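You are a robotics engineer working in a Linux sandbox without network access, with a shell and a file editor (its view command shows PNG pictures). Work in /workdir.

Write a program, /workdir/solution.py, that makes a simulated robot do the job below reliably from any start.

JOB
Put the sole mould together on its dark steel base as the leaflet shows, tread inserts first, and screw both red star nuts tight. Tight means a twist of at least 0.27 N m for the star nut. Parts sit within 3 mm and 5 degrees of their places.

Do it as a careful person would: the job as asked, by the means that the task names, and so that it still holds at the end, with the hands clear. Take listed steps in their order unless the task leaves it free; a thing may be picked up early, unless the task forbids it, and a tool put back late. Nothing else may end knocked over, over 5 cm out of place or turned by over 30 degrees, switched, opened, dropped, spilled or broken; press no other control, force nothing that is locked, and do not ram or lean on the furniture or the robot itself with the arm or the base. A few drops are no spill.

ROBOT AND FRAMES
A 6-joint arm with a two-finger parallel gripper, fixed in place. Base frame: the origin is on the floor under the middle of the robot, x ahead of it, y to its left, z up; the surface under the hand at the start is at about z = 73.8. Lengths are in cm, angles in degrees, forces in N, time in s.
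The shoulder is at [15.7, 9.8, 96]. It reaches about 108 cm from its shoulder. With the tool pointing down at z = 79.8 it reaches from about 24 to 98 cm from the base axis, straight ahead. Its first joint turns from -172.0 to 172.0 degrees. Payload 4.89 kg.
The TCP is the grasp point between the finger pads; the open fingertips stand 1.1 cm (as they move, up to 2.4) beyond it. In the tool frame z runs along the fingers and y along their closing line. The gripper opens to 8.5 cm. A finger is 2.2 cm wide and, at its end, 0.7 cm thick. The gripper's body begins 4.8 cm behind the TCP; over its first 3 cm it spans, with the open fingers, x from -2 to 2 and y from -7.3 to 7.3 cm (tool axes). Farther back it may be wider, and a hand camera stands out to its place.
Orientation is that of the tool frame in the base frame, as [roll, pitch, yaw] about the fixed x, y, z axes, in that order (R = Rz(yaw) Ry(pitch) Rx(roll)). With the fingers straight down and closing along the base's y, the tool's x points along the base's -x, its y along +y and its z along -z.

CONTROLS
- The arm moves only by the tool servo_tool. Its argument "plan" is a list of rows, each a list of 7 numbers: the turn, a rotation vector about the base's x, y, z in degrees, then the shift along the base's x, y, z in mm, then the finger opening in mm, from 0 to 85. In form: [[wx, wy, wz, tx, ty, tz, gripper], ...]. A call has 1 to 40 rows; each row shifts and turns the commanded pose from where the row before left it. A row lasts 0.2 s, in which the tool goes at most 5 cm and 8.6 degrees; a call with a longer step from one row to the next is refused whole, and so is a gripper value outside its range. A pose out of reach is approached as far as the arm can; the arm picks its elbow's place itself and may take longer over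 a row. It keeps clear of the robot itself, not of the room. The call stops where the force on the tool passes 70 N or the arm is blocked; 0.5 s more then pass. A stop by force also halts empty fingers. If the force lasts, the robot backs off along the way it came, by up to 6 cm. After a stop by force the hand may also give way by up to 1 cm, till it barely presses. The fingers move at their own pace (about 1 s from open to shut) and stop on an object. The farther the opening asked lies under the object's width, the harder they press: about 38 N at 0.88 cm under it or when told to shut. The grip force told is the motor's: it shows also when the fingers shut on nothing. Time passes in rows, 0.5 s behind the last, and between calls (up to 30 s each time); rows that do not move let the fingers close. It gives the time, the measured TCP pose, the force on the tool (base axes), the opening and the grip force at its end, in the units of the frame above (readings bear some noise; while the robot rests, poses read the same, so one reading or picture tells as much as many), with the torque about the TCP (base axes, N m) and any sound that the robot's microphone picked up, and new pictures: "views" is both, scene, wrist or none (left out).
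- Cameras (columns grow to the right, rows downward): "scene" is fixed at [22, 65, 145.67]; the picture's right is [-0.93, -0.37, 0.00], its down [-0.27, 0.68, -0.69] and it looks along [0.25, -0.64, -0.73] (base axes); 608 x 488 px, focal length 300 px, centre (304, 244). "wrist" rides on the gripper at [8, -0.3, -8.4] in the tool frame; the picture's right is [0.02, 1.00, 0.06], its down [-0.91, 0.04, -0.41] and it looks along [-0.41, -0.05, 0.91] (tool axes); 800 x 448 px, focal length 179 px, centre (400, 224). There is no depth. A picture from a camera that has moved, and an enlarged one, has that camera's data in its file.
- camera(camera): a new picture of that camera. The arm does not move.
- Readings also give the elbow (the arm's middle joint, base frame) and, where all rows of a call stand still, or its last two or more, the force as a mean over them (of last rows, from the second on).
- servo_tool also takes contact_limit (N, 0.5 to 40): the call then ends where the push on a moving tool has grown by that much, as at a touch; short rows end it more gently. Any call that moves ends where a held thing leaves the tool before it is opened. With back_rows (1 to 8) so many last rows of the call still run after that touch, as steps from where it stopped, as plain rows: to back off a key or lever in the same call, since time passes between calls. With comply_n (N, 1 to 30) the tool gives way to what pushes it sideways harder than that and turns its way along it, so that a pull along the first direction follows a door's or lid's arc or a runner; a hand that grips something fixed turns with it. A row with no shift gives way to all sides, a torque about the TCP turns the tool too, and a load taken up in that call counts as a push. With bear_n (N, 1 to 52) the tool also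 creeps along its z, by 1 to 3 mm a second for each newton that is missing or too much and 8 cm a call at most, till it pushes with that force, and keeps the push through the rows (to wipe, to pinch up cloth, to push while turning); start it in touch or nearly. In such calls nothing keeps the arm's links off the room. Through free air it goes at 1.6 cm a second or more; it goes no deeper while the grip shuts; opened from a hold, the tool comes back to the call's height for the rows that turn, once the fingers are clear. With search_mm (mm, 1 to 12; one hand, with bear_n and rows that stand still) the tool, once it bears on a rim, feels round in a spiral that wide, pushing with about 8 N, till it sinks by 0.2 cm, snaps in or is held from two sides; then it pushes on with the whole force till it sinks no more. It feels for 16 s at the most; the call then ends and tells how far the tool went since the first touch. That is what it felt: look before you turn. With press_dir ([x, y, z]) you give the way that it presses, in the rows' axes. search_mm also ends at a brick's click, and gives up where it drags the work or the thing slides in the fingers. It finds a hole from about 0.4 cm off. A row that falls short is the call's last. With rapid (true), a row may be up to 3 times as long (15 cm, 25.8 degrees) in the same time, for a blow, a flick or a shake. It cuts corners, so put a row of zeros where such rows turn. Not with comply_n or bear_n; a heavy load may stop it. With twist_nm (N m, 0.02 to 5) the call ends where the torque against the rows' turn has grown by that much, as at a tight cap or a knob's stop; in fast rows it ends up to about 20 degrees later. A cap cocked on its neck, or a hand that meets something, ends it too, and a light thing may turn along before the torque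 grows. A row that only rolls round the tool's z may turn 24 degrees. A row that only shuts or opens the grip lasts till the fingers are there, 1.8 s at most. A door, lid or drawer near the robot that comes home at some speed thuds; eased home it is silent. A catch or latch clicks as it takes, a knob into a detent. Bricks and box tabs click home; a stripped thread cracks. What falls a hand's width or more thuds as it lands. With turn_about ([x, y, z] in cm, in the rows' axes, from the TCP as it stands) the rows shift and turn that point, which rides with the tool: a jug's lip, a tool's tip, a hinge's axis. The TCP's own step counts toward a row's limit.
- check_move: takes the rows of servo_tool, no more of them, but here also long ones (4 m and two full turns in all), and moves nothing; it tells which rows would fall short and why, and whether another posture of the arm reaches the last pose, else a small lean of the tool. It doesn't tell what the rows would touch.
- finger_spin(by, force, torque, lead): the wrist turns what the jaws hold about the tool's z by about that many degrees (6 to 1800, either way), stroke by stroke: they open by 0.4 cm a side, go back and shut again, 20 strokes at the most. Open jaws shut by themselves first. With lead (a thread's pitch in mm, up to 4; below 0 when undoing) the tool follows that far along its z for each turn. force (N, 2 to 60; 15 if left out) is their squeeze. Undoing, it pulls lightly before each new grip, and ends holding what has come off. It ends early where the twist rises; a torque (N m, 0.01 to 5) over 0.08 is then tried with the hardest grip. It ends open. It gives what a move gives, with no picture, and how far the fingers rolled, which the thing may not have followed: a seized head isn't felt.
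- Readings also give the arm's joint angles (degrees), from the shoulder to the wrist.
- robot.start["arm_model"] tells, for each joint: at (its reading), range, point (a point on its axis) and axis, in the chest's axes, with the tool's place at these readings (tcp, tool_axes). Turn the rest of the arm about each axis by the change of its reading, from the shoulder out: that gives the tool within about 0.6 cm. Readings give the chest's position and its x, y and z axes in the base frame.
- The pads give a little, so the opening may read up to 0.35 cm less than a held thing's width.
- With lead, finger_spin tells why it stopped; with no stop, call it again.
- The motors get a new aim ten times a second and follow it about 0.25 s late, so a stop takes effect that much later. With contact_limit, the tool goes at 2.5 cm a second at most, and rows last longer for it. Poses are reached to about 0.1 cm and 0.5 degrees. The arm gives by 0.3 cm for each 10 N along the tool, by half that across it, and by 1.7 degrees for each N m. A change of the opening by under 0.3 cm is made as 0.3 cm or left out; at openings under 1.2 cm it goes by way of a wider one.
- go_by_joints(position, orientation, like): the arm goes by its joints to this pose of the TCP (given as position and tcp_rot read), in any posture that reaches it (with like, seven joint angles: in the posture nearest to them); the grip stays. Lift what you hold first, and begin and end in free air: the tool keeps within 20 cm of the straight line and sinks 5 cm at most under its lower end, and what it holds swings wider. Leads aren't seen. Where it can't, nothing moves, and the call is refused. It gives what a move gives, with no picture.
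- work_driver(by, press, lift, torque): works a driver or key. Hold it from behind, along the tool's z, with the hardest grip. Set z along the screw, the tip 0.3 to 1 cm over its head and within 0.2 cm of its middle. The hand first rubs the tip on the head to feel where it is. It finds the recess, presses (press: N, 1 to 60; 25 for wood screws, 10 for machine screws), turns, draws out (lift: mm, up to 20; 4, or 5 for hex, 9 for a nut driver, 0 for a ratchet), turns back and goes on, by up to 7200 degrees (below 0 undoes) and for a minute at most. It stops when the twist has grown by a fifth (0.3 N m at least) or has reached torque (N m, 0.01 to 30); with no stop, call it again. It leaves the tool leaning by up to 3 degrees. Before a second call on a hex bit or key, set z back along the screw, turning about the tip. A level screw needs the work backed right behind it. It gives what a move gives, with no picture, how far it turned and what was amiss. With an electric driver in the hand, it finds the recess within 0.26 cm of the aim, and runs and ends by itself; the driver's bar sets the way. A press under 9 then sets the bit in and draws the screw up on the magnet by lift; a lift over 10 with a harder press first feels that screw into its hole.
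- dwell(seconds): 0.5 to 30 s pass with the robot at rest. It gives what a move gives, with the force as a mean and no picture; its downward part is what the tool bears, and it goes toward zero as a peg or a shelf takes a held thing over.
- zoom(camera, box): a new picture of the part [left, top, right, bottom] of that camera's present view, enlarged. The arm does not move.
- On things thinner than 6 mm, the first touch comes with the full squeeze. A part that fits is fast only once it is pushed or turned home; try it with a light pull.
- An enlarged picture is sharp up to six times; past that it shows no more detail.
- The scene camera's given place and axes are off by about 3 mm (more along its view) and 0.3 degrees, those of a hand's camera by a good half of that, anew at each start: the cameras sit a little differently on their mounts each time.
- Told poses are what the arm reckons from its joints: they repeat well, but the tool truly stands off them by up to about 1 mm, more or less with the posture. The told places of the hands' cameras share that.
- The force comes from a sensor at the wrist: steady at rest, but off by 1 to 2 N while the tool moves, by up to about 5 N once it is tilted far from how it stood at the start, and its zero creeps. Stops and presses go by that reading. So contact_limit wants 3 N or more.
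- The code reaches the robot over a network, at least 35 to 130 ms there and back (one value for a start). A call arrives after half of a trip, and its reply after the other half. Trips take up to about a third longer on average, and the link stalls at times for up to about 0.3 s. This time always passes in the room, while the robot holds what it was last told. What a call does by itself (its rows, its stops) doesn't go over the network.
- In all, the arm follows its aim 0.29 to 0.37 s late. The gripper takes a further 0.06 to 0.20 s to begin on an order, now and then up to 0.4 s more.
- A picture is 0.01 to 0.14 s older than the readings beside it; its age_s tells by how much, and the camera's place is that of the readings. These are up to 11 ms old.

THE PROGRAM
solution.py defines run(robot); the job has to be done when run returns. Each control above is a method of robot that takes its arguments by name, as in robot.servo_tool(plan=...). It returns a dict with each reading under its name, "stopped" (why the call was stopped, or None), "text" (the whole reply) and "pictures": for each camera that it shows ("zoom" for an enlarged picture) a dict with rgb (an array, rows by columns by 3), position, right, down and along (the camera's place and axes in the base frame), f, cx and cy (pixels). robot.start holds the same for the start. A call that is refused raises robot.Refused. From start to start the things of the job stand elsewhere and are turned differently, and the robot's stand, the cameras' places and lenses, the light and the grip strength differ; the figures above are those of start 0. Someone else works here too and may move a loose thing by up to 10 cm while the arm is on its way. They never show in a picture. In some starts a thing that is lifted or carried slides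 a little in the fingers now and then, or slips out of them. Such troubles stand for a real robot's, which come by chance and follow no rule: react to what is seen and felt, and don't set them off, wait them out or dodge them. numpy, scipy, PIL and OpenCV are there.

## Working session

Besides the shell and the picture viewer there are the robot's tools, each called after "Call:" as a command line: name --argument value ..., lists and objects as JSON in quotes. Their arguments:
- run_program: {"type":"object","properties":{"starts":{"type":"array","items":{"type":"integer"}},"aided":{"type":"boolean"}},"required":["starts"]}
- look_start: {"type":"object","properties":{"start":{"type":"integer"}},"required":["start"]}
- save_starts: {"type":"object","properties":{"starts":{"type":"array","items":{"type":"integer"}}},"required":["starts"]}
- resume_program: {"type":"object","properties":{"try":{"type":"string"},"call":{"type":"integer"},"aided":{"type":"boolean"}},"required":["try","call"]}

Start 0 reads:
time: 0.0
position: [42.31, -17.07, 104.89]
tcp_rot: [180.0, 0.0, -180.0]
contact_force: [0.0, 0.0, 0.0]
ft_torque: [0.0, 0.0, 0.0]
gripper_width: 8.53
grip_force: 0.0
joint angles: [-44.7, -14.4, 0.0, 116.2, 101.8, 90.0, -44.7]
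elbow: [-1.01, 7.88, 137.2]
chest position: [0.01, 0.0, 95.98]
chest axes: [[1.0, -0.0002, 0.0], [0.0002, 1.0, 0.0], [0.0, 0.0, 1.0]]
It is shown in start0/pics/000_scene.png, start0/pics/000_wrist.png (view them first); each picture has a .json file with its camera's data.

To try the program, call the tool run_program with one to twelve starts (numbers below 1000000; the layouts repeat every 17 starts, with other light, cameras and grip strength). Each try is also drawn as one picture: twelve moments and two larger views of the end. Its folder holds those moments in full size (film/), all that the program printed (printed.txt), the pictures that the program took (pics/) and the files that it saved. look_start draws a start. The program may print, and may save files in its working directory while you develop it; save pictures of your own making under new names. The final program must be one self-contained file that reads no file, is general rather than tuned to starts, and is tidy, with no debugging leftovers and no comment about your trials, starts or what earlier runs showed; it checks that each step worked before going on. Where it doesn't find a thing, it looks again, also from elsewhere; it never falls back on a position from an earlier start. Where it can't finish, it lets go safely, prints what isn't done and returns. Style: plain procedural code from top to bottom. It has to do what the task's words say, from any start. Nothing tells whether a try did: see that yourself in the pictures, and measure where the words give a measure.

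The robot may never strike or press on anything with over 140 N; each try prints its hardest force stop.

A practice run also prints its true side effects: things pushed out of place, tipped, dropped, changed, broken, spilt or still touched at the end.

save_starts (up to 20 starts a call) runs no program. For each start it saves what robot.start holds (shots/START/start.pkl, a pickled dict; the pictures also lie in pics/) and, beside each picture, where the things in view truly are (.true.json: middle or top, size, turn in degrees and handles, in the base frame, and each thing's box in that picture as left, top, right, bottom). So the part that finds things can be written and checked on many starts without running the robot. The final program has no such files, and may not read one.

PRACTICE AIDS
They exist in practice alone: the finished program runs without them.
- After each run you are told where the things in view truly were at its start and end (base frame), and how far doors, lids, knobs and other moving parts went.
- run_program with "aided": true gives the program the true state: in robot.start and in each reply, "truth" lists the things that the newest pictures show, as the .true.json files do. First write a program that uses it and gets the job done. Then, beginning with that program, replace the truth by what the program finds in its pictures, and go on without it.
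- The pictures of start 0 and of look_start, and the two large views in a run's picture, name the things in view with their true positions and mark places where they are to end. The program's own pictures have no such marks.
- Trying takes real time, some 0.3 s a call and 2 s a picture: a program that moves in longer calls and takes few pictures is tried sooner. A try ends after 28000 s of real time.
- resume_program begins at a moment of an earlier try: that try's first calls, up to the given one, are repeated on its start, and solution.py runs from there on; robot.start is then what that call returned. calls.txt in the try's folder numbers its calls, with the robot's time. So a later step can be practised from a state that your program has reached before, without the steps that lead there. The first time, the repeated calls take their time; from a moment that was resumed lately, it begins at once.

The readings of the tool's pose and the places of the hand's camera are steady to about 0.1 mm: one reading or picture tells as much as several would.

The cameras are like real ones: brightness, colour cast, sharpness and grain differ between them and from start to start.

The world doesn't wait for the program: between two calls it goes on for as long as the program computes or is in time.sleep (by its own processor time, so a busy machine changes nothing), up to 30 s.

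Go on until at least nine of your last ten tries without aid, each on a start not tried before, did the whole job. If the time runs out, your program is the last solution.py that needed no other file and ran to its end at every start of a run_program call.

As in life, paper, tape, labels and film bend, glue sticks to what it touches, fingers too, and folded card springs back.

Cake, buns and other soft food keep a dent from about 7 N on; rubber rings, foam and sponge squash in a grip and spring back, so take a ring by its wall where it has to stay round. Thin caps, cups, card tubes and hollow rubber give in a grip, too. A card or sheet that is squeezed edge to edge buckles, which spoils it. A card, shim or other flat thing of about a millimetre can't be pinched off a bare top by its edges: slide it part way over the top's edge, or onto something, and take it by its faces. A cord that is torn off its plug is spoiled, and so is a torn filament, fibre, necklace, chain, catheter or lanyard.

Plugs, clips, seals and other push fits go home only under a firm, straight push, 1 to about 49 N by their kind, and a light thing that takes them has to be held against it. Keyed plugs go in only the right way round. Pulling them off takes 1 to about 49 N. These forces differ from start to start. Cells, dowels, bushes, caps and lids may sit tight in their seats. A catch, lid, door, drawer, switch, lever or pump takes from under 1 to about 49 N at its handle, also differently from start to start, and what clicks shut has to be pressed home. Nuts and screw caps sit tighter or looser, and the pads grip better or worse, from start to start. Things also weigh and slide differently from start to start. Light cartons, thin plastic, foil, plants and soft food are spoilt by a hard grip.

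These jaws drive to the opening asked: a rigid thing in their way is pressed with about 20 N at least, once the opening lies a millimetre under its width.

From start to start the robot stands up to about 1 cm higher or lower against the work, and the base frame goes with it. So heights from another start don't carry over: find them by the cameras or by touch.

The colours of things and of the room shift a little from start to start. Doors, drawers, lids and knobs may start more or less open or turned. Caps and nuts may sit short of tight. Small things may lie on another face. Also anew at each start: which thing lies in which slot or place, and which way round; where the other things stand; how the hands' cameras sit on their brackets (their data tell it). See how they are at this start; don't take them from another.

```bash
cd /workdir; ls -laR . | head -50; cat start0/pics/*.json; nproc; free -g
```

```text
.:
total 16
drwxr-xr-x  4 agent agent 4096 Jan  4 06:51 .
drwxr-xr-x 22 root  root  4096 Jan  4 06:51 ..
drwxr-xr-x  2 agent agent 4096 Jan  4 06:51 pics
drwxr-xr-x  3 agent agent 4096 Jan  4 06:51 start0

./pics:
total 8
drwxr-xr-x 2 agent agent 4096 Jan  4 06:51 .
drwxr-xr-x 4 agent agent 4096 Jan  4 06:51 ..

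./start0:
total 12
drwxr-xr-x 3 agent agent 4096 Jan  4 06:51 .
drwxr-xr-x 4 agent agent 4096 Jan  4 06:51 ..
drwxr-xr-x 2 agent agent 4096 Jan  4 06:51 pics

./start0/pics:
total 1084
drwxr-xr-x 2 agent agent   4096 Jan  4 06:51 .
drwxr-xr-x 3 agent agent   4096 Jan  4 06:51 ..
-rw-r--r-- 1 agent agent    195 Jan  1  1970 000_scene.json
-rw-r--r-- 1 agent agent 504968 Jan  1  1970 000_scene.png
-rw-r--r-- 1 agent agent    198 Jan  1  1970 000_wrist.json
-rw-r--r-- 1 agent agent 584957 Jan  1  1970 000_wrist.png
{"position": [22.0, 65.0, 145.67], "right": [-0.9299, -0.3679, 0.0], "down": [-0.2674, 0.6759, -0.6868], "along": [0.2526, -0.6386, -0.7269], "f": 300.2, "cx": 304.0, "cy": 244.0, "age_s": 0.088}{"position": [34.32, -17.23, 113.23], "right": [-0.0196, 0.9981, -0.0585], "down": [0.9134, 0.0417, 0.405], "along": [0.4066, -0.0455, -0.9125], "f": 179.1, "cx": 400.0, "cy": 224.0, "age_s": 0.064}2
               total        used        free      shared  buff/cache   available
Mem:               3           0           3           0           0           3
Swap:              0           0           0
```

View /workdir/start0/pics/000_scene.png

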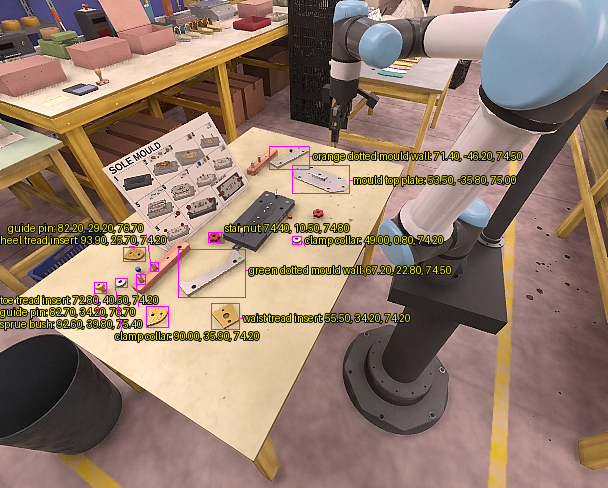

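View /workdir/start0/pics/000_wrist.png

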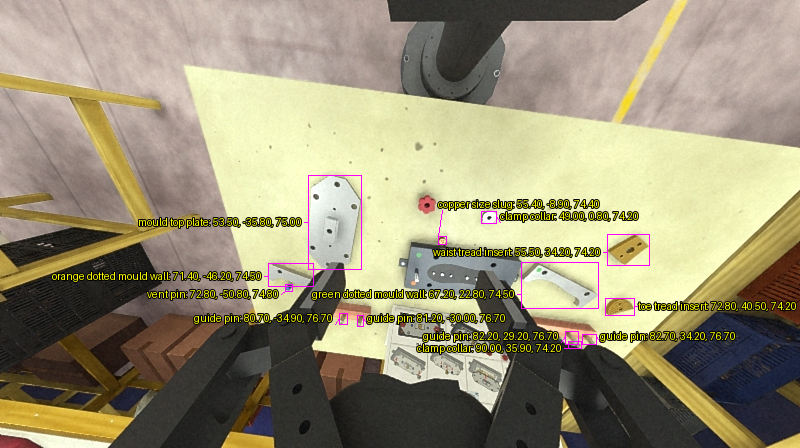

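Call:
save_starts --starts '[0,1,2,3,4,5,6,7,8,9,10,11,12,13,14,15,16]'

```text
shots/0: start.pkl, pics/000_scene.true.json, pics/000_wrist.true.json
shots/1: start.pkl, pics/000_scene.true.json, pics/000_wrist.true.json
shots/2: start.pkl, pics/000_scene.true.json, pics/000_wrist.true.json
shots/3: start.pkl, pics/000_scene.true.json, pics/000_wrist.true.json
shots/4: start.pkl, pics/000_scene.true.json, pics/000_wrist.true.json
shots/5: start.pkl, pics/000_scene.true.json, pics/000_wrist.true.json
shots/6: start.pkl, pics/000_scene.true.json, pics/000_wrist.true.json
shots/7: start.pkl, pics/000_scene.true.json, pics/000_wrist.true.json
shots/8: start.pkl, pics/000_scene.true.json, pics/000_wrist.true.json
shots/9: start.pkl, pics/000_scene.true.json, pics/000_wrist.true.json
shots/10: start.pkl, pics/000_scene.true.json, pics/000_wrist.true.json
shots/11: start.pkl, pics/000_scene.true.json, pics/000_wrist.true.json
shots/12: start.pkl, pics/000_scene.true.json, pics/000_wrist.true.json
shots/13: start.pkl, pics/000_scene.true.json, pics/000_wrist.true.json
shots/14: start.pkl, pics/000_scene.true.json, pics/000_wrist.true.json
shots/15: start.pkl, pics/000_scene.true.json, pics/000_wrist.true.json
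shots/16: start.pkl, pics/000_scene.true.json, pics/000_wrist.true.json
```

```bash
cd /workdir; cat > solution.py <<'EOF'
def run(robot):
    print({k:v for k,v in robot.start.items() if k not in ('pictures',)})
    r=robot.zoom(camera='scene', box=[95,105,260,240])
    print(r['text'])
    r=robot.zoom(camera='scene', box=[205,180,335,260])
    r=robot.zoom(camera='scene', box=[85,230,255,340])
    r=robot.zoom(camera='scene', box=[235,130,365,210])
EOF
```

```text
(no output)
```

Call:
run_program --starts '[0]' --aided true

```text
start 0: the program ran to its end; ended at 0 s after 4 calls; force stops 0; side effects: none; picture: runs/002_start0/film.png
truly, at the start (base frame, cm): toe tread insert middle [72.8, 40.5, 74.2], turned -149.0 degrees; waist tread insert middle [55.5, 34.2, 74.2], turned -34.0 degrees; heel tread insert middle [93.9, 25.7, 74.2], turned 10.0 degrees; copper size slug middle [55.4, -8.9, 74.4], turned 26.0 degrees; green dotted mould wall middle [67.2, 22.8, 74.5], turned -115.0 degrees; orange dotted mould wall middle [71.4, -46.2, 74.5], turned 67.0 degrees; mould top plate middle [53.5, -35.8, 75.0], turned 167.0 degrees; guide pin middle [82.7, 34.2, 76.7], turned 174.0 degrees; guide pin middle [82.2, 29.2, 76.7], turned 174.0 degrees; sprue bush middle [92.6, 39.8, 75.4], turned -55.0 degrees; clamp collar middle [49.0, 0.8, 74.2], turned 75.0 degrees; guide pin middle [81.2, -30.0, 76.7], turned 174.0 degrees; guide pin middle [80.7, -34.9, 76.7], turned 174.0 degrees; vent pin middle [72.8, -50.8, 74.8], turned 131.0 degrees; clamp collar middle [90.0, 35.9, 74.2], turned -80.0 degrees; star nut middle [74.4, 10.5, 74.8], turned 82.0 degrees
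truly, at the end (base frame, cm): toe tread insert middle [72.8, 40.5, 74.2], turned -149.0 degrees; waist tread insert middle [55.5, 34.2, 74.2], turned -34.0 degrees; heel tread insert middle [93.9, 25.7, 74.2], turned 10.0 degrees; copper size slug middle [55.4, -8.9, 74.4], turned 26.0 degrees; green dotted mould wall middle [67.2, 22.8, 74.5], turned -115.0 degrees; orange dotted mould wall middle [71.4, -46.2, 74.5], turned 67.0 degrees; mould top plate middle [53.5, -35.8, 75.0], turned 167.0 degrees; guide pin middle [82.7, 34.2, 76.7], turned 174.0 degrees; guide pin middle [82.2, 29.2, 76.7], turned 174.0 degrees; sprue bush middle [92.6, 39.8, 75.4], turned -55.0 degrees; clamp collar middle [49.0, 0.8, 74.2], turned 75.0 degrees; guide pin middle [81.2, -30.0, 76.7], turned 174.0 degrees; guide pin middle [80.7, -34.9, 76.7], turned 174.0 degrees; vent pin middle [72.8, -50.8, 74.8], turned 131.0 degrees; clamp collar middle [90.0, 35.9, 74.2], turned -80.0 degrees; star nut middle [74.4, 10.5, 74.8], turned 82.0 degrees
7]}, {'name': 'copper size slug', 'centre': [55.4, -8.9, 74.4], 'size': [1.6, 1.6, 1.3], 'yaw': 26.0, 'tilt': 0, 'foot_top_z': [73.8, 75.1]}, {'name': 'green dotted mould wall', 'centre': [67.2, 22.8, 74.5], 'size': [19.6, 5.5, 1.4], 'yaw': -115.0, 'tilt': 0, 'foot_top_z': [73.8, 75.2]}, {'name': 'orange dotted mould wall', 'centre': [71.4, -46.2, 74.5], 'size': [19.6, 5.5, 1.4], 'yaw': 67.0, 'tilt': 0, 'foot_top_z': [73.8, 75.2]}, {'name': 'mould top plate', 'centre': [53.5, -35.8, 75.0], 'size': [25.4, 11.2, 2.4], 'yaw': 167.0, 'tilt': 0, 'foot_top_z': [73.8, 76.2]}, {'name': 'guide pin', 'centre': [82.7, 34.2, 76.7], 'size': [1.2, 1.2, 5.0], 'yaw': 174.0, 'tilt': 0, 'foot_top_z': [74.2, 79.2]}, {'name': 'guide pin', 'centre': [82.2, 29.2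, 76.7], 'size': [1.2, 1.2, 5.0], 'yaw': 174.0, 'tilt': 0, 'foot_top_z': [74.2, 79.2]}, {'name': 'sprue bush', 'centre': [92.6, 39.8, 75.4], 'size': [2.4, 2.4, 3.2], 'yaw': -55.0, 'tilt': 0, 'foot_top_z': [73.8, 77.0]}, {'name': 'clamp collar', 'centre': [49.0, 0.8, 74.2], 'size': [2.8, 2.8, 0.9], 'yaw': 75.0, 'tilt': 0, 'foot_top_z': [73.8, 74.7]}, {'name': 'guide pin', 'centre': [81.2, -30.0, 76.7], 'size': [1.2, 1.2, 5.0], 'yaw': 174.0, 'tilt': 0, 'foot_top_z': [74.2, 79.2]}, {'name': 'guide pin', 'centre': [80.7, -34.9, 76.7], 'size': [1.2, 1.2, 5.0], 'yaw': 174.0, 'tilt': 0, 'foot_top_z': [74.2, 79.2]}, {'name': 'vent pin', 'centre': [72.8, -50.8, 74.8], 'size': [1.4, 1.4, 2.0], 'yaw': 131.0, 'tilt': 0, 'foot_top_z': [73.8, 75.8]}, {'name': 'clamp collar', 'centre': [90.0, 35.9, 74.2], 'size': [2.8, 2.8, 0.9], 'yaw': -80.0, 'tilt': 0, 'foot_top_z': [73.8, 74.7]}, {'name': 'star nut', 'centre': [74.4, 10.5, 74.8], 'size': [4.0, 3.7, 2.1], 'yaw': 82.0, 'tilt': 0, 'foot_top_z': [73.8, 75.9]}], 'arm_model': {'at': [-44.68, -14.35, 0.0, 116.25, 101.84, 89.99, -44.73], 'range': [[-170.0, 170.0], [-95.0, 112.0], [0.0, 0.0], [2.0, 164.0], [-66.0, 273.0], [-170.0, 170.0], [-175.0, 175.0]], 'point': [[6.0, 0.0, 0.0], [15.7, 9.81, 0.0], [15.7, 9.81, 0.0], [-1.0, 7.91, 41.17], [26.27, -19.07, 33.1], [35.2, -10.04, 33.1], [42.31, -17.06, 23.09]], 'axis': [[0.0, 0.0, 1.0], [0.7032, 0.711, 0.0], [0.0, 0.0, 0.0], [0.7032, 0.711, 0.0], [-0.7032, -0.711, 0.0], [-0.711, 0.7032, 0.0008], [-0.0005, 0.0007, -1.0]], 'slides': [False, False, False, False, False, False, False], 'tcp': [42.3, -17.05, 8.88], 'tool_axes': [[-1.0, -0.0007, 0.0005], [-0.0007, 1.0, 0.0007], [-0.0005, 0.0007, -1.0]]}}
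3.61 times; it has an f, cx and cy of its own
```

```bash
cd /workdir; ls -R runs shots/0; cat runs/002_start0/printed.txt; cat runs/002_start0/calls.txt; cat shots/0/pics/*.true.json
```

```text
runs:
002_start0

runs/002_start0:
calls.txt
film
film.png
pics
printed.txt
solution.py

runs/002_start0/film:
00_0s.png
01_0s.png
02_0s.png
03_0s.png
04_0s.png
05_0s.png
06_0s.png
07_0s.png
08_0s.png
09_0s.png
10_0s.png
11_0s.png

runs/002_start0/pics:
000_scene.json
000_scene.png
000_wrist.json
000_wrist.png
001_zoom.json
001_zoom.png
002_zoom.json
002_zoom.png
003_zoom.json
003_zoom.png
004_zoom.json
004_zoom.png

shots/0:
pics
start.pkl

shots/0/pics:
000_scene.json
000_scene.png
000_scene.true.json
000_wrist.json
000_wrist.png
000_wrist.true.json
{'stopped': None, 'text': 'time: 0.0\nposition: [42.31, -17.07, 104.89]\ntcp_rot: [180.0, 0.0, -180.0]\ncontact_force: [0.0, 0.0, 0.0]\nft_torque: [0.0, 0.0, 0.0]\ngripper_width: 8.53\ngrip_force: 0.0\njoint angles: [-44.7, -14.4, 0.0, 116.2, 101.8, 90.0, -44.7]\nelbow: [-1.01, 7.88, 137.2]\nchest position: [0.01, 0.0, 95.98]\nchest axes: [[1.0, -0.0002, 0.0], [0.0002, 1.0, 0.0], [0.0, 0.0, 1.0]]', 'time': 0.0, 'position': [42.31, -17.07, 104.89], 'tcp_rot': [180.0, 0.0, -180.0], 'contact_force': [0.0, 0.0, 0.0], 'ft_torque': [0.0, 0.0, 0.0], 'gripper_width': 8.53, 'grip_force': 0.0, 'joint angles': [-44.7, -14.4, 0.0, 116.2, 101.8, 90.0, -44.7], 'elbow': [-1.01, 7.88, 137.2], 'chest position': [0.01, 0.0, 95.98], 'chest axes': [[1.0, -0.0002, 0.0], [0.0002, 1.0, 0.0], [0.0, 0.0, 1.0]], 'truth': [{'name': 'toe tread insert', 'centre': [72.8, 40.5, 74.2], 'size': [4.7, 5.9, 0.9], 'yaw': -149.0, 'tilt': 0, 'foot_top_z': [73.8, 74.7]}, {'name': 'waist tread insert', 'centre': [55.5, 34.2, 74.2], 'size': [5.9, 5.9, 0.9], 'yaw': -34.0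, 'tilt': 0, 'foot_top_z': [73.8, 74.7]}, {'name': 'heel tread insert', 'centre': [93.9, 25.7, 74.2], 'size': [5.5, 4.5, 0.9], 'yaw': 10.0, 'tilt': 0, 'foot_top_z': [73.8, 74.7]}, {'name': 'copper size slug', 'centre': [55.4, -8.9, 74.4], 'size': [1.6, 1.6, 1.3], 'yaw': 26.0, 'tilt': 0, 'foot_top_z': [73.8, 75.1]}, {'name': 'green dotted mould wall', 'centre': [67.2, 22.8, 74.5], 'size': [19.6, 5.5, 1.4], 'yaw': -115.0, 'tilt': 0, 'foot_top_z': [73.8, 75.2]}, {'name': 'orange dotted mould wall', 'centre': [71.4, -46.2, 74.5], 'size': [19.6, 5.5, 1.4], 'yaw': 67.0, 'tilt': 0, 'foot_top_z': [73.8, 75.2]}, {'name': 'mould top plate', 'centre': [53.5, -35.8, 75.0], 'size': [25.4, 11.2, 2.4], 'yaw': 167.0, 'tilt': 0, 'foot_top_z': [73.8, 76.2]}, {'name': 'guide pin', 'centre': [82.7, 34.2, 76.7], 'size': [1.2, 1.2, 5.0], 'yaw': 174.0, 'tilt': 0, 'foot_top_z': [74.2, 79.2]}, {'name': 'guide pin', 'centre': [82.2, 29.2, 76.7], 'size': [1.2, 1.2, 5.0], 'yaw': 174.0, 'tilt': 0, 'foot_top_z': [74.2, 79.2]}, {'name': 'sprue bush', 'centre': [92.6, 39.8, 75.4], 'size': [2.4, 2.4, 3.2], 'yaw': -55.0, 'tilt': 0, 'foot_top_z': [73.8, 77.0]}, {'name': 'clamp collar', 'centre': [49.0, 0.8, 74.2], 'size': [2.8, 2.8, 0.9], 'yaw': 75.0, 'tilt': 0, 'foot_top_z': [73.8, 74.7]}, {'name': 'guide pin', 'centre': [81.2, -30.0, 76.7], 'size': [1.2, 1.2, 5.0], 'yaw': 174.0, 'tilt': 0, 'foot_top_z': [74.2, 79.2]}, {'name': 'guide pin', 'centre': [80.7, -34.9, 76.7], 'size': [1.2, 1.2, 5.0], 'yaw': 174.0, 'tilt': 0, 'foot_top_z': [74.2, 79.2]}, {'name': 'vent pin', 'centre': [72.8, -50.8, 74.8], 'size': [1.4, 1.4, 2.0], 'yaw': 131.0, 'tilt': 0, 'foot_top_z': [73.8, 75.8]}, {'name': 'clamp collar', 'centre': [90.0, 35.9, 74.2], 'size': [2.8, 2.8, 0.9], 'yaw': -80.0, 'tilt': 0, 'foot_top_z': [73.8, 74.7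]}, {'name': 'star nut', 'centre': [74.4, 10.5, 74.8], 'size': [4.0, 3.7, 2.1], 'yaw': 82.0, 'tilt': 0, 'foot_top_z': [73.8, 75.9]}], 'arm_model': {'at': [-44.68, -14.35, 0.0, 116.25, 101.84, 89.99, -44.73], 'range': [[-170.0, 170.0], [-95.0, 112.0], [0.0, 0.0], [2.0, 164.0], [-66.0, 273.0], [-170.0, 170.0], [-175.0, 175.0]], 'point': [[6.0, 0.0, 0.0], [15.7, 9.81, 0.0], [15.7, 9.81, 0.0], [-1.0, 7.91, 41.17], [26.27, -19.07, 33.1], [35.2, -10.04, 33.1], [42.31, -17.06, 23.09]], 'axis': [[0.0, 0.0, 1.0], [0.7032, 0.711, 0.0], [0.0, 0.0, 0.0], [0.7032, 0.711, 0.0], [-0.7032, -0.711, 0.0], [-0.711, 0.7032, 0.0008], [-0.0005, 0.0007, -1.0]], 'slides': [False, False, False, False, False, False, False], 'tcp': [42.3, -17.05, 8.88], 'tool_axes': [[-1.0, -0.0007, 0.0005], [-0.0007, 1.0, 0.0007], [-0.0005, 0.0007, -1.0]]}}
3.61 times; it has an f, cx and cy of its own
1 0.1 s zoom
2 0.1 s zoom
3 0.2 s zoom
4 0.2 s zoom
{"time_s": 0.0, "things": [{"name": "toe tread insert", "centre": [72.8, 40.5, 74.2], "size": [4.7, 5.9, 0.9], "yaw": -149.0, "tilt": 0, "foot_top_z": [73.8, 74.7], "box": [146, 306, 168, 327]}, {"name": "waist tread insert", "centre": [55.5, 34.2, 74.2], "size": [5.9, 5.9, 0.9], "yaw": -34.0, "tilt": 0, "foot_top_z": [73.8, 74.7], "box": [211, 303, 239, 329]}, {"name": "heel tread insert", "centre": [93.9, 25.7, 74.2], "size": [5.5, 4.5, 0.9], "yaw": 10.0, "tilt": 0, "foot_top_z": [73.8, 74.7], "box": [123, 247, 145, 261]}, {"name": "copper size slug", "centre": [55.4, -8.9, 74.4], "size": [1.6, 1.6, 1.3], "yaw": 26.0, "tilt": 0, "foot_top_z": [73.8, 75.1]}, {"name": "green dotted mould wall", "centre": [67.2, 22.8, 74.5], "size": [19.6, 5.5, 1.4], "yaw": -115.0, "tilt": 0, "foot_top_z": [73.8, 75.2], "box": [178, 249, 245, 297]}, {"name": "orange dotted mould wall",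 "centre": [71.4, -46.2, 74.5], "size": [19.6, 5.5, 1.4], "yaw": 67.0, "tilt": 0, "foot_top_z": [73.8, 75.2], "box": [269, 146, 309, 169]}, {"name": "mould top plate", "centre": [53.5, -35.8, 75.0], "size": [25.4, 11.2, 2.4], "yaw": 167.0, "tilt": 0, "foot_top_z": [73.8, 76.2], "box": [292, 165, 349, 193]}, {"name": "guide pin", "centre": [82.7, 34.2, 76.7], "size": [1.2, 1.2, 5.0], "yaw": 174.0, "tilt": 0, "foot_top_z": [74.2, 79.2], "box": [136, 274, 145, 284]}, {"name": "guide pin", "centre": [82.2, 29.2, 76.7], "size": [1.2, 1.2, 5.0], "yaw": 174.0, "tilt": 0, "foot_top_z": [74.2, 79.2], "box": [150, 262, 158, 271]}, {"name": "sprue bush", "centre": [92.6, 39.8, 75.4], "size": [2.4, 2.4, 3.2], "yaw": -55.0, "tilt": 0, "foot_top_z": [73.8, 77.0], "box": [94, 282, 106, 293]}, {"name": "clamp collar", "centre": [49.0, 0.8, 74.2], "size": [2.8, 2.8, 0.9], "yaw": 75.0, "tilt": 0, "foot_top_z": [73.8, 74.7], "box": [292, 236, 301, 244]}, {"name": "guide pin", "centre": [81.2, -30.0, 76.7], "size": [1.2, 1.2, 5.0], "yaw": 174.0, "tilt": 0, "foot_top_z": [74.2, 79.2]}, {"name": "guide pin", "centre": [80.7, -34.9, 76.7], "size": [1.2, 1.2, 5.0], "yaw": 174.0, "tilt": 0, "foot_top_z": [74.2, 79.2]}, {"name": "vent pin", "centre": [72.8, -50.8, 74.8], "size": [1.4, 1.4, 2.0], "yaw": 131.0, "tilt": 0, "foot_top_z": [73.8, 75.8]}, {"name": "clamp collar", "centre": [90.0, 35.9, 74.2], "size": [2.8, 2.8, 0.9], "yaw": -80.0, "tilt": 0, "foot_top_z": [73.8, 74.7], "box": [115, 278, 127, 287]}, {"name": "star nut", "centre": [74.4, 10.5, 74.8], "size": [4.0, 3.7, 2.1], "yaw": 82.0, "tilt": 0, "foot_top_z": [73.8, 75.9], "box": [208, 232, 221, 242]}]}{"time_s": 0.0, "things": [{"name": "toe tread insert", "centre": [72.8, 40.5, 74.2], "size": [4.7, 5.9, 0.9], "yaw": -149.0, "tilt": 0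, "foot_top_z": [73.8, 74.7], "box": [605, 298, 634, 315]}, {"name": "waist tread insert", "centre": [55.5, 34.2, 74.2], "size": [5.9, 5.9, 0.9], "yaw": -34.0, "tilt": 0, "foot_top_z": [73.8, 74.7], "box": [607, 234, 649, 265]}, {"name": "heel tread insert", "centre": [93.9, 25.7, 74.2], "size": [5.5, 4.5, 0.9], "yaw": 10.0, "tilt": 0, "foot_top_z": [73.8, 74.7]}, {"name": "copper size slug", "centre": [55.4, -8.9, 74.4], "size": [1.6, 1.6, 1.3], "yaw": 26.0, "tilt": 0, "foot_top_z": [73.8, 75.1], "box": [438, 236, 446, 244]}, {"name": "green dotted mould wall", "centre": [67.2, 22.8, 74.5], "size": [19.6, 5.5, 1.4], "yaw": -115.0, "tilt": 0, "foot_top_z": [73.8, 75.2], "box": [521, 262, 598, 308]}, {"name": "orange dotted mould wall", "centre": [71.4, -46.2, 74.5], "size": [19.6, 5.5, 1.4], "yaw": 67.0, "tilt": 0, "foot_top_z": [73.8, 75.2], "box": [268, 263, 313, 286]}, {"name": "mould top plate", "centre": [53.5, -35.8, 75.0], "size": [25.4, 11.2, 2.4], "yaw": 167.0, "tilt": 0, "foot_top_z": [73.8, 76.2], "box": [308, 175, 361, 269]}, {"name": "guide pin", "centre": [82.7, 34.2, 76.7], "size": [1.2, 1.2, 5.0], "yaw": 174.0, "tilt": 0, "foot_top_z": [74.2, 79.2], "box": [582, 334, 596, 344]}, {"name": "guide pin", "centre": [82.2, 29.2, 76.7], "size": [1.2, 1.2, 5.0], "yaw": 174.0, "tilt": 0, "foot_top_z": [74.2, 79.2], "box": [565, 331, 578, 344]}, {"name": "sprue bush", "centre": [92.6, 39.8, 75.4], "size": [2.4, 2.4, 3.2], "yaw": -55.0, "tilt": 0, "foot_top_z": [73.8, 77.0]}, {"name": "clamp collar", "centre": [49.0, 0.8, 74.2], "size": [2.8, 2.8, 0.9], "yaw": 75.0, "tilt": 0, "foot_top_z": [73.8, 74.7], "box": [481, 211, 496, 223]}, {"name": "guide pin", "centre": [81.2, -30.0, 76.7], "size": [1.2, 1.2, 5.0], "yaw": 174.0, "tilt": 0, "foot_top_z": [74.2, 79.2], "box":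 [357, 315, 363, 326]}, {"name": "guide pin", "centre": [80.7, -34.9, 76.7], "size": [1.2, 1.2, 5.0], "yaw": 174.0, "tilt": 0, "foot_top_z": [74.2, 79.2], "box": [339, 313, 347, 324]}, {"name": "vent pin", "centre": [72.8, -50.8, 74.8], "size": [1.4, 1.4, 2.0], "yaw": 131.0, "tilt": 0, "foot_top_z": [73.8, 75.8], "box": [285, 284, 292, 291]}, {"name": "clamp collar", "centre": [90.0, 35.9, 74.2], "size": [2.8, 2.8, 0.9], "yaw": -80.0, "tilt": 0, "foot_top_z": [73.8, 74.7], "box": [568, 341, 581, 348]}, {"name": "star nut", "centre": [74.4, 10.5, 74.8], "size": [4.0, 3.7, 2.1], "yaw": 82.0, "tilt": 0, "foot_top_z": [73.8, 75.9]}]}
```

View /workdir/runs/002_start0/film.png

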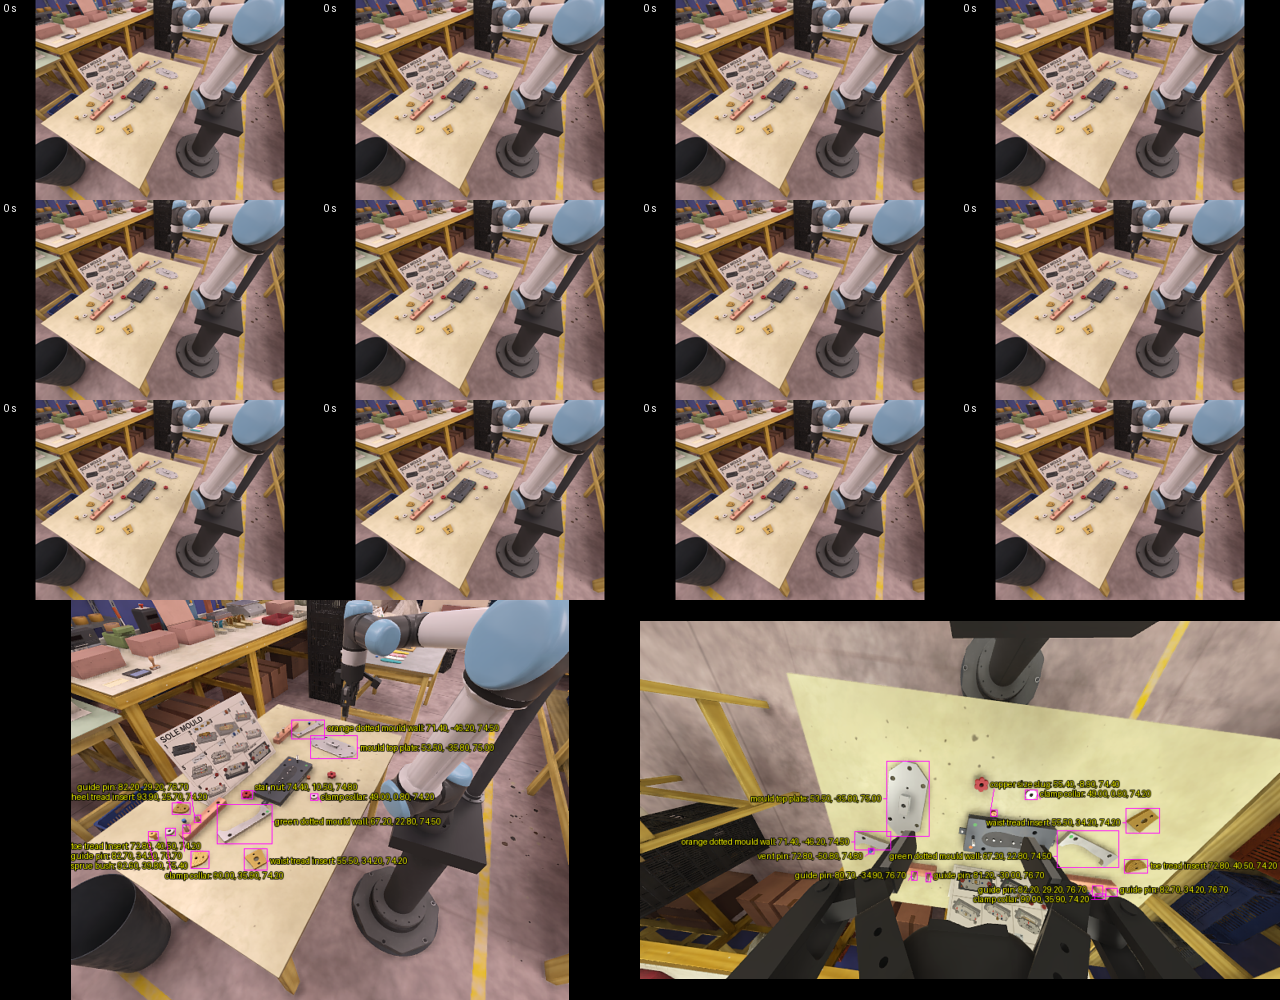

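View /workdir/runs/002_start0/pics/001_zoom.png

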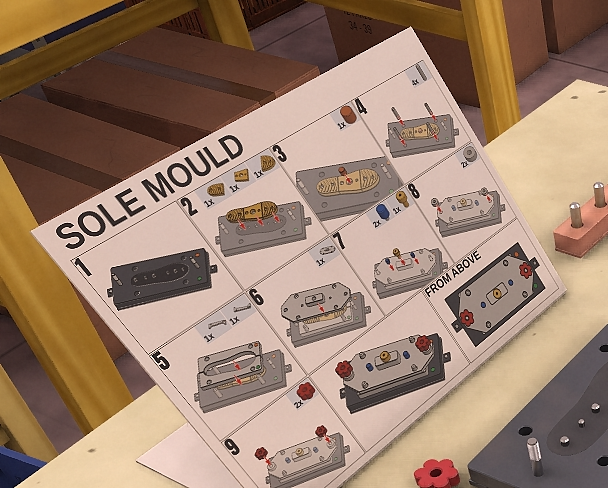

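View /workdir/runs/002_start0/pics/002_zoom.png

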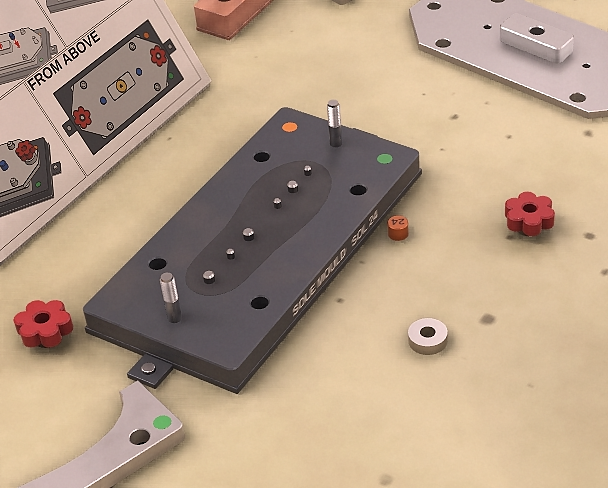

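View /workdir/runs/002_start0/pics/003_zoom.png

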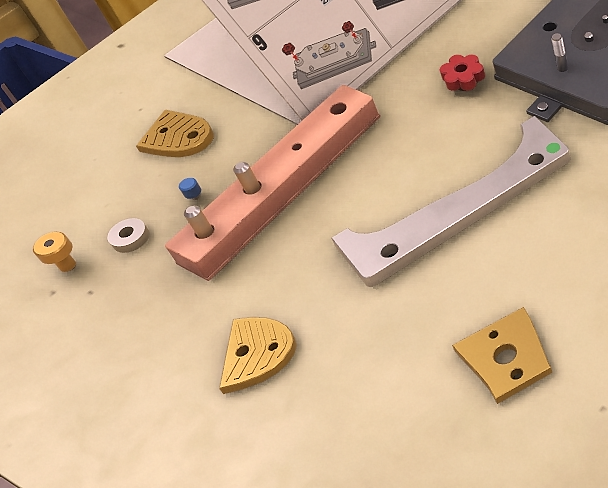

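View /workdir/runs/002_start0/pics/004_zoom.png

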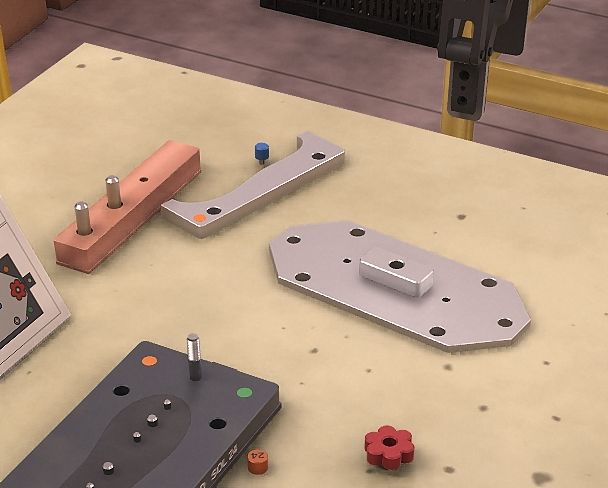

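```bash
cd /workdir; cat > mont.py <<'EOF'
import sys
from PIL import Image
def mont(files,out,cols,scale=1.0):
    ims=[Image.open(f).convert('RGB') for f in files]
    w=int(max(i.width for i in ims)*scale);h=int(max(i.height for i in ims)*scale)
    rows=(len(ims)+cols-1)//cols
    M=Image.new('RGB',(w*cols,h*rows))
    for k,i in enumerate(ims):
        M.paste(i.resize((int(i.width*scale),int(i.height*scale)),Image.LANCZOS),((k%cols)*w,(k//cols)*h))
    M.save(out)
if __name__=='__main__':
    mont(sys.argv[4:],sys.argv[1],int(sys.argv[2]),float(sys.argv[3]))
EOF
python3 mont.py pics/m1.png 3 1 shots/{1,2,3,4,5,6,7,8,9}/pics/000_scene.png
python3 mont.py pics/m2.png 3 1 shots/{10,11,12,13,14,15,16}/pics/000_scene.png
python3 - <<'EOF'
import pickle,json
for s in range(17):
    d=pickle.load(open(f'shots/{s}/start.pkl','rb'))
    print(s,d['position'],d['tcp_rot'],d['joint angles'],d['chest position'])
    for c in ('scene','wrist'):
        p=d['pictures'][c]; print('   ',c,p['rgb'].shape,p['position'],p['along'],p['f'])
EOF
```

```text
0 [42.31, -17.07, 104.89] [180.0, 0.0, -180.0] [-44.7, -14.4, 0.0, 116.2, 101.8, 90.0, -44.7] [0.01, 0.0, 95.98]
    scene (488, 608, 3) [ 22.    65.   145.67] [ 0.2526 -0.6386 -0.7269] 300.2
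    wrist (448, 800, 3) [ 34.32 -17.23 113.23] [ 0.4066 -0.0455 -0.9125] 179.1
1 [39.08, -32.37, 108.72] [180.0, 0.0, 180.0] [-61.2, -6.2, 0.0, 104.0, 97.8, 90.0, -61.2] [-0.01, 0.01, 95.99]
    scene (488, 608, 3) [ 40.    65.   145.72] [-0.0604 -0.6944 -0.717 ] 245.1
    wrist (448, 800, 3) [ 31.2  -32.16 116.75] [ 0.4271 -0.0506 -0.9028] 210.0
2 [35.95, -38.5, 111.32] [-180.0, 0.0, -180.0] [-68.1, -2.9, 0.0, 97.2, 94.3, 90.0, -68.1] [-0.01, 0.01, 95.99]
    scene (488, 608, 3) [ 40.    50.   130.31] [ 0.4284 -0.6683 -0.6081] 242.4
    wrist (448, 800, 3) [ 28.17 -37.96 119.54] [ 0.4377  0.0088 -0.8991] 176.7
3 [56.28, -30.42, 105.28] [-180.0, 0.0, 180.0] [-44.3, 12.1, 0.0, 89.9, 101.9, 90.0, -44.4] [0.01, -0.0, 96.0]
    scene (488, 608, 3) [ 22.    50.   146.74] [ 0.4378 -0.5039 -0.7446] 274.1
    wrist (448, 800, 3) [ 48.82 -30.54 113.33] [ 0.3879 -0.0352 -0.9211] 177.0
4 [48.54, -37.23, 102.13] [180.0, 0.0, 179.9] [-54.9, 10.1, 0.0, 97.0, 107.1, 90.0, -54.8] [0.0, -0.01, 96.01]
    scene (488, 608, 3) [ 40.  65. 130.] [ 0.3422 -0.7807 -0.5229] 241.6
    wrist (448, 800, 3) [ 40.09 -36.49 110.82] [ 0.5019 -0.0676 -0.8623] 206.8
5 [50.67, 23.99, 99.89] [180.0, 0.0, 180.0] [12.9, 3.3, 0.0, 108.2, 111.5, 90.0, 12.9] [0.01, -0.01, 96.01]
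    scene (488, 608, 3) [ 22.   -50.   128.99] [ 0.5117  0.3552 -0.7823] 231.7
    wrist (448, 800, 3) [ 42.85  23.68 108.46] [ 0.4594  0.0319 -0.8876] 194.1
6 [34.1, -28.6, 102.21] [-179.9, -0.1, -179.8] [-65.0, -13.4, 0.0, 119.6, 106.3, 90.1, -65.1] [0.01, -0.01, 95.99]
    scene (488, 608, 3) [ 22.    50.   130.88] [ 0.5336 -0.4287 -0.729 ] 240.5
    wrist (448, 800, 3) [ 25.77 -28.02 110.81] [ 0.4888 -0.0635 -0.8701] 187.6
7 [53.48, -17.88, 108.06] [-180.0, 0.0, -179.9] [-35.9, 0.3, 0.0, 98.8, 99.1, 90.0, -36.0] [0.01, 0.0, 95.99]
    scene (488, 608, 3) [ 40.    50.   130.17] [ 0.4065 -0.686  -0.6034] 297.3
    wrist (448, 800, 3) [ 46.12 -18.04 116.4 ] [ 0.3755 -0.022  -0.9266] 216.3
8 [63.19, 1.02, 104.93] [180.0, 0.0, 179.9] [-12.5, 10.0, 0.0, 92.8, 102.8, 90.0, -12.4] [0.01, 0.0, 95.99]
    scene (488, 608, 3) [ 40.   -65.   129.71] [-0.0538  0.7139 -0.6982] 246.0
    wrist (448, 800, 3) [ 54.9    1.54 113.46] [ 0.428   0.0151 -0.9037] 205.9
9 [55.1, 10.25, 103.16] [-180.0, 0.0, -179.9] [-3.8, 1.0, 0.0, 105.5, 106.5, 90.0, -3.9] [-0.0, -0.01, 96.0]
    scene (488, 608, 3) [ 22.   -50.   129.62] [ 0.5368  0.5424 -0.6463] 292.4
    wrist (448, 800, 3) [ 47.02  10.05 111.43] [ 0.4743  0.0443 -0.8793] 203.7
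10 [55.79, -4.89, 110.0] [179.9, 0.0, -180.0] [-21.2, -1.0, 0.0, 97.3, 96.2, 90.0, -21.2] [-0.01, -0.01, 96.0]
    scene (488, 608, 3) [ 40.   -65.   144.95] [ 0.1233  0.6415 -0.7571] 243.5
    wrist (448, 800, 3) [ 47.91  -5.33 118.19] [ 0.4068  0.0279 -0.9131] 189.2
11 [54.58, 12.62, 101.34] [-180.0, 0.0, 179.9] [-0.9, 1.8, 0.0, 107.5, 109.3, 90.0, -0.9] [-0.0, -0.02, 95.99]
    scene (488, 608, 3) [  5.   -50.   129.94] [ 0.5165  0.5686 -0.6402] 285.1
    wrist (448, 800, 3) [ 46.87  12.42 109.45] [ 0.4526  0.0686 -0.8891] 201.6
12 [56.01, 0.07, 102.23] [-180.0, -0.1, -179.9] [-15.4, 1.2, 0.0, 106.7, 107.8, 90.1, -15.6] [-0.02, 0.01, 96.0]
    scene (488, 608, 3) [ 40.    65.   128.92] [ 0.3703 -0.7806 -0.5034] 270.8
    wrist (448, 800, 3) [ 48.37  -0.4  110.34] [ 0.4178 -0.0538 -0.907 ] 190.5
13 [55.46, -13.68, 109.3] [180.0, 0.0, 180.0] [-30.6, 0.9, 0.0, 96.4, 97.3, 90.0, -30.7] [0.01, -0.01, 95.99]
    scene (488, 608, 3) [  5.   -65.   129.02] [ 0.7043  0.4767 -0.526 ] 276.7
    wrist (448, 800, 3) [ 47.44 -14.1  117.64] [ 0.4982 -0.0404 -0.8661] 199.1
14 [52.08, -8.37, 100.51] [179.9, 0.1, -179.9] [-27.0, -2.5, 0.0, 113.0, 110.6, 89.9, -27.1] [0.02, 0.01, 95.99]
    scene (488, 608, 3) [  5.    65.   145.79] [ 0.5394 -0.4127 -0.734 ] 229.1
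    wrist (448, 800, 3) [ 44.69  -7.65 108.93] [ 0.3945  0.0565 -0.9171] 205.1
15 [62.77, -4.46, 101.35] [-180.0, 0.0, -180.0] [-18.1, 10.9, 0.0, 97.2, 108.2, 90.0, -18.1] [-0.01, -0.01, 95.99]
    scene (488, 608, 3) [  5.   -65.   146.22] [ 0.7709  0.1756 -0.6122] 261.4
    wrist (448, 800, 3) [ 55.06  -4.74 109.35] [ 0.4553 -0.0032 -0.8903] 178.6
16 [51.26, 14.99, 107.38] [180.0, 0.1, 179.9] [2.0, -3.9, 0.0, 103.9, 100.1, 90.0, 2.1] [0.0, 0.02, 96.01]
    scene (488, 608, 3) [  5.   -65.   145.34] [ 0.4772  0.5769 -0.6629] 288.1
    wrist (448, 800, 3) [ 43.75  14.95 115.65] [ 0.4709  0.0108 -0.8821] 199.1
```

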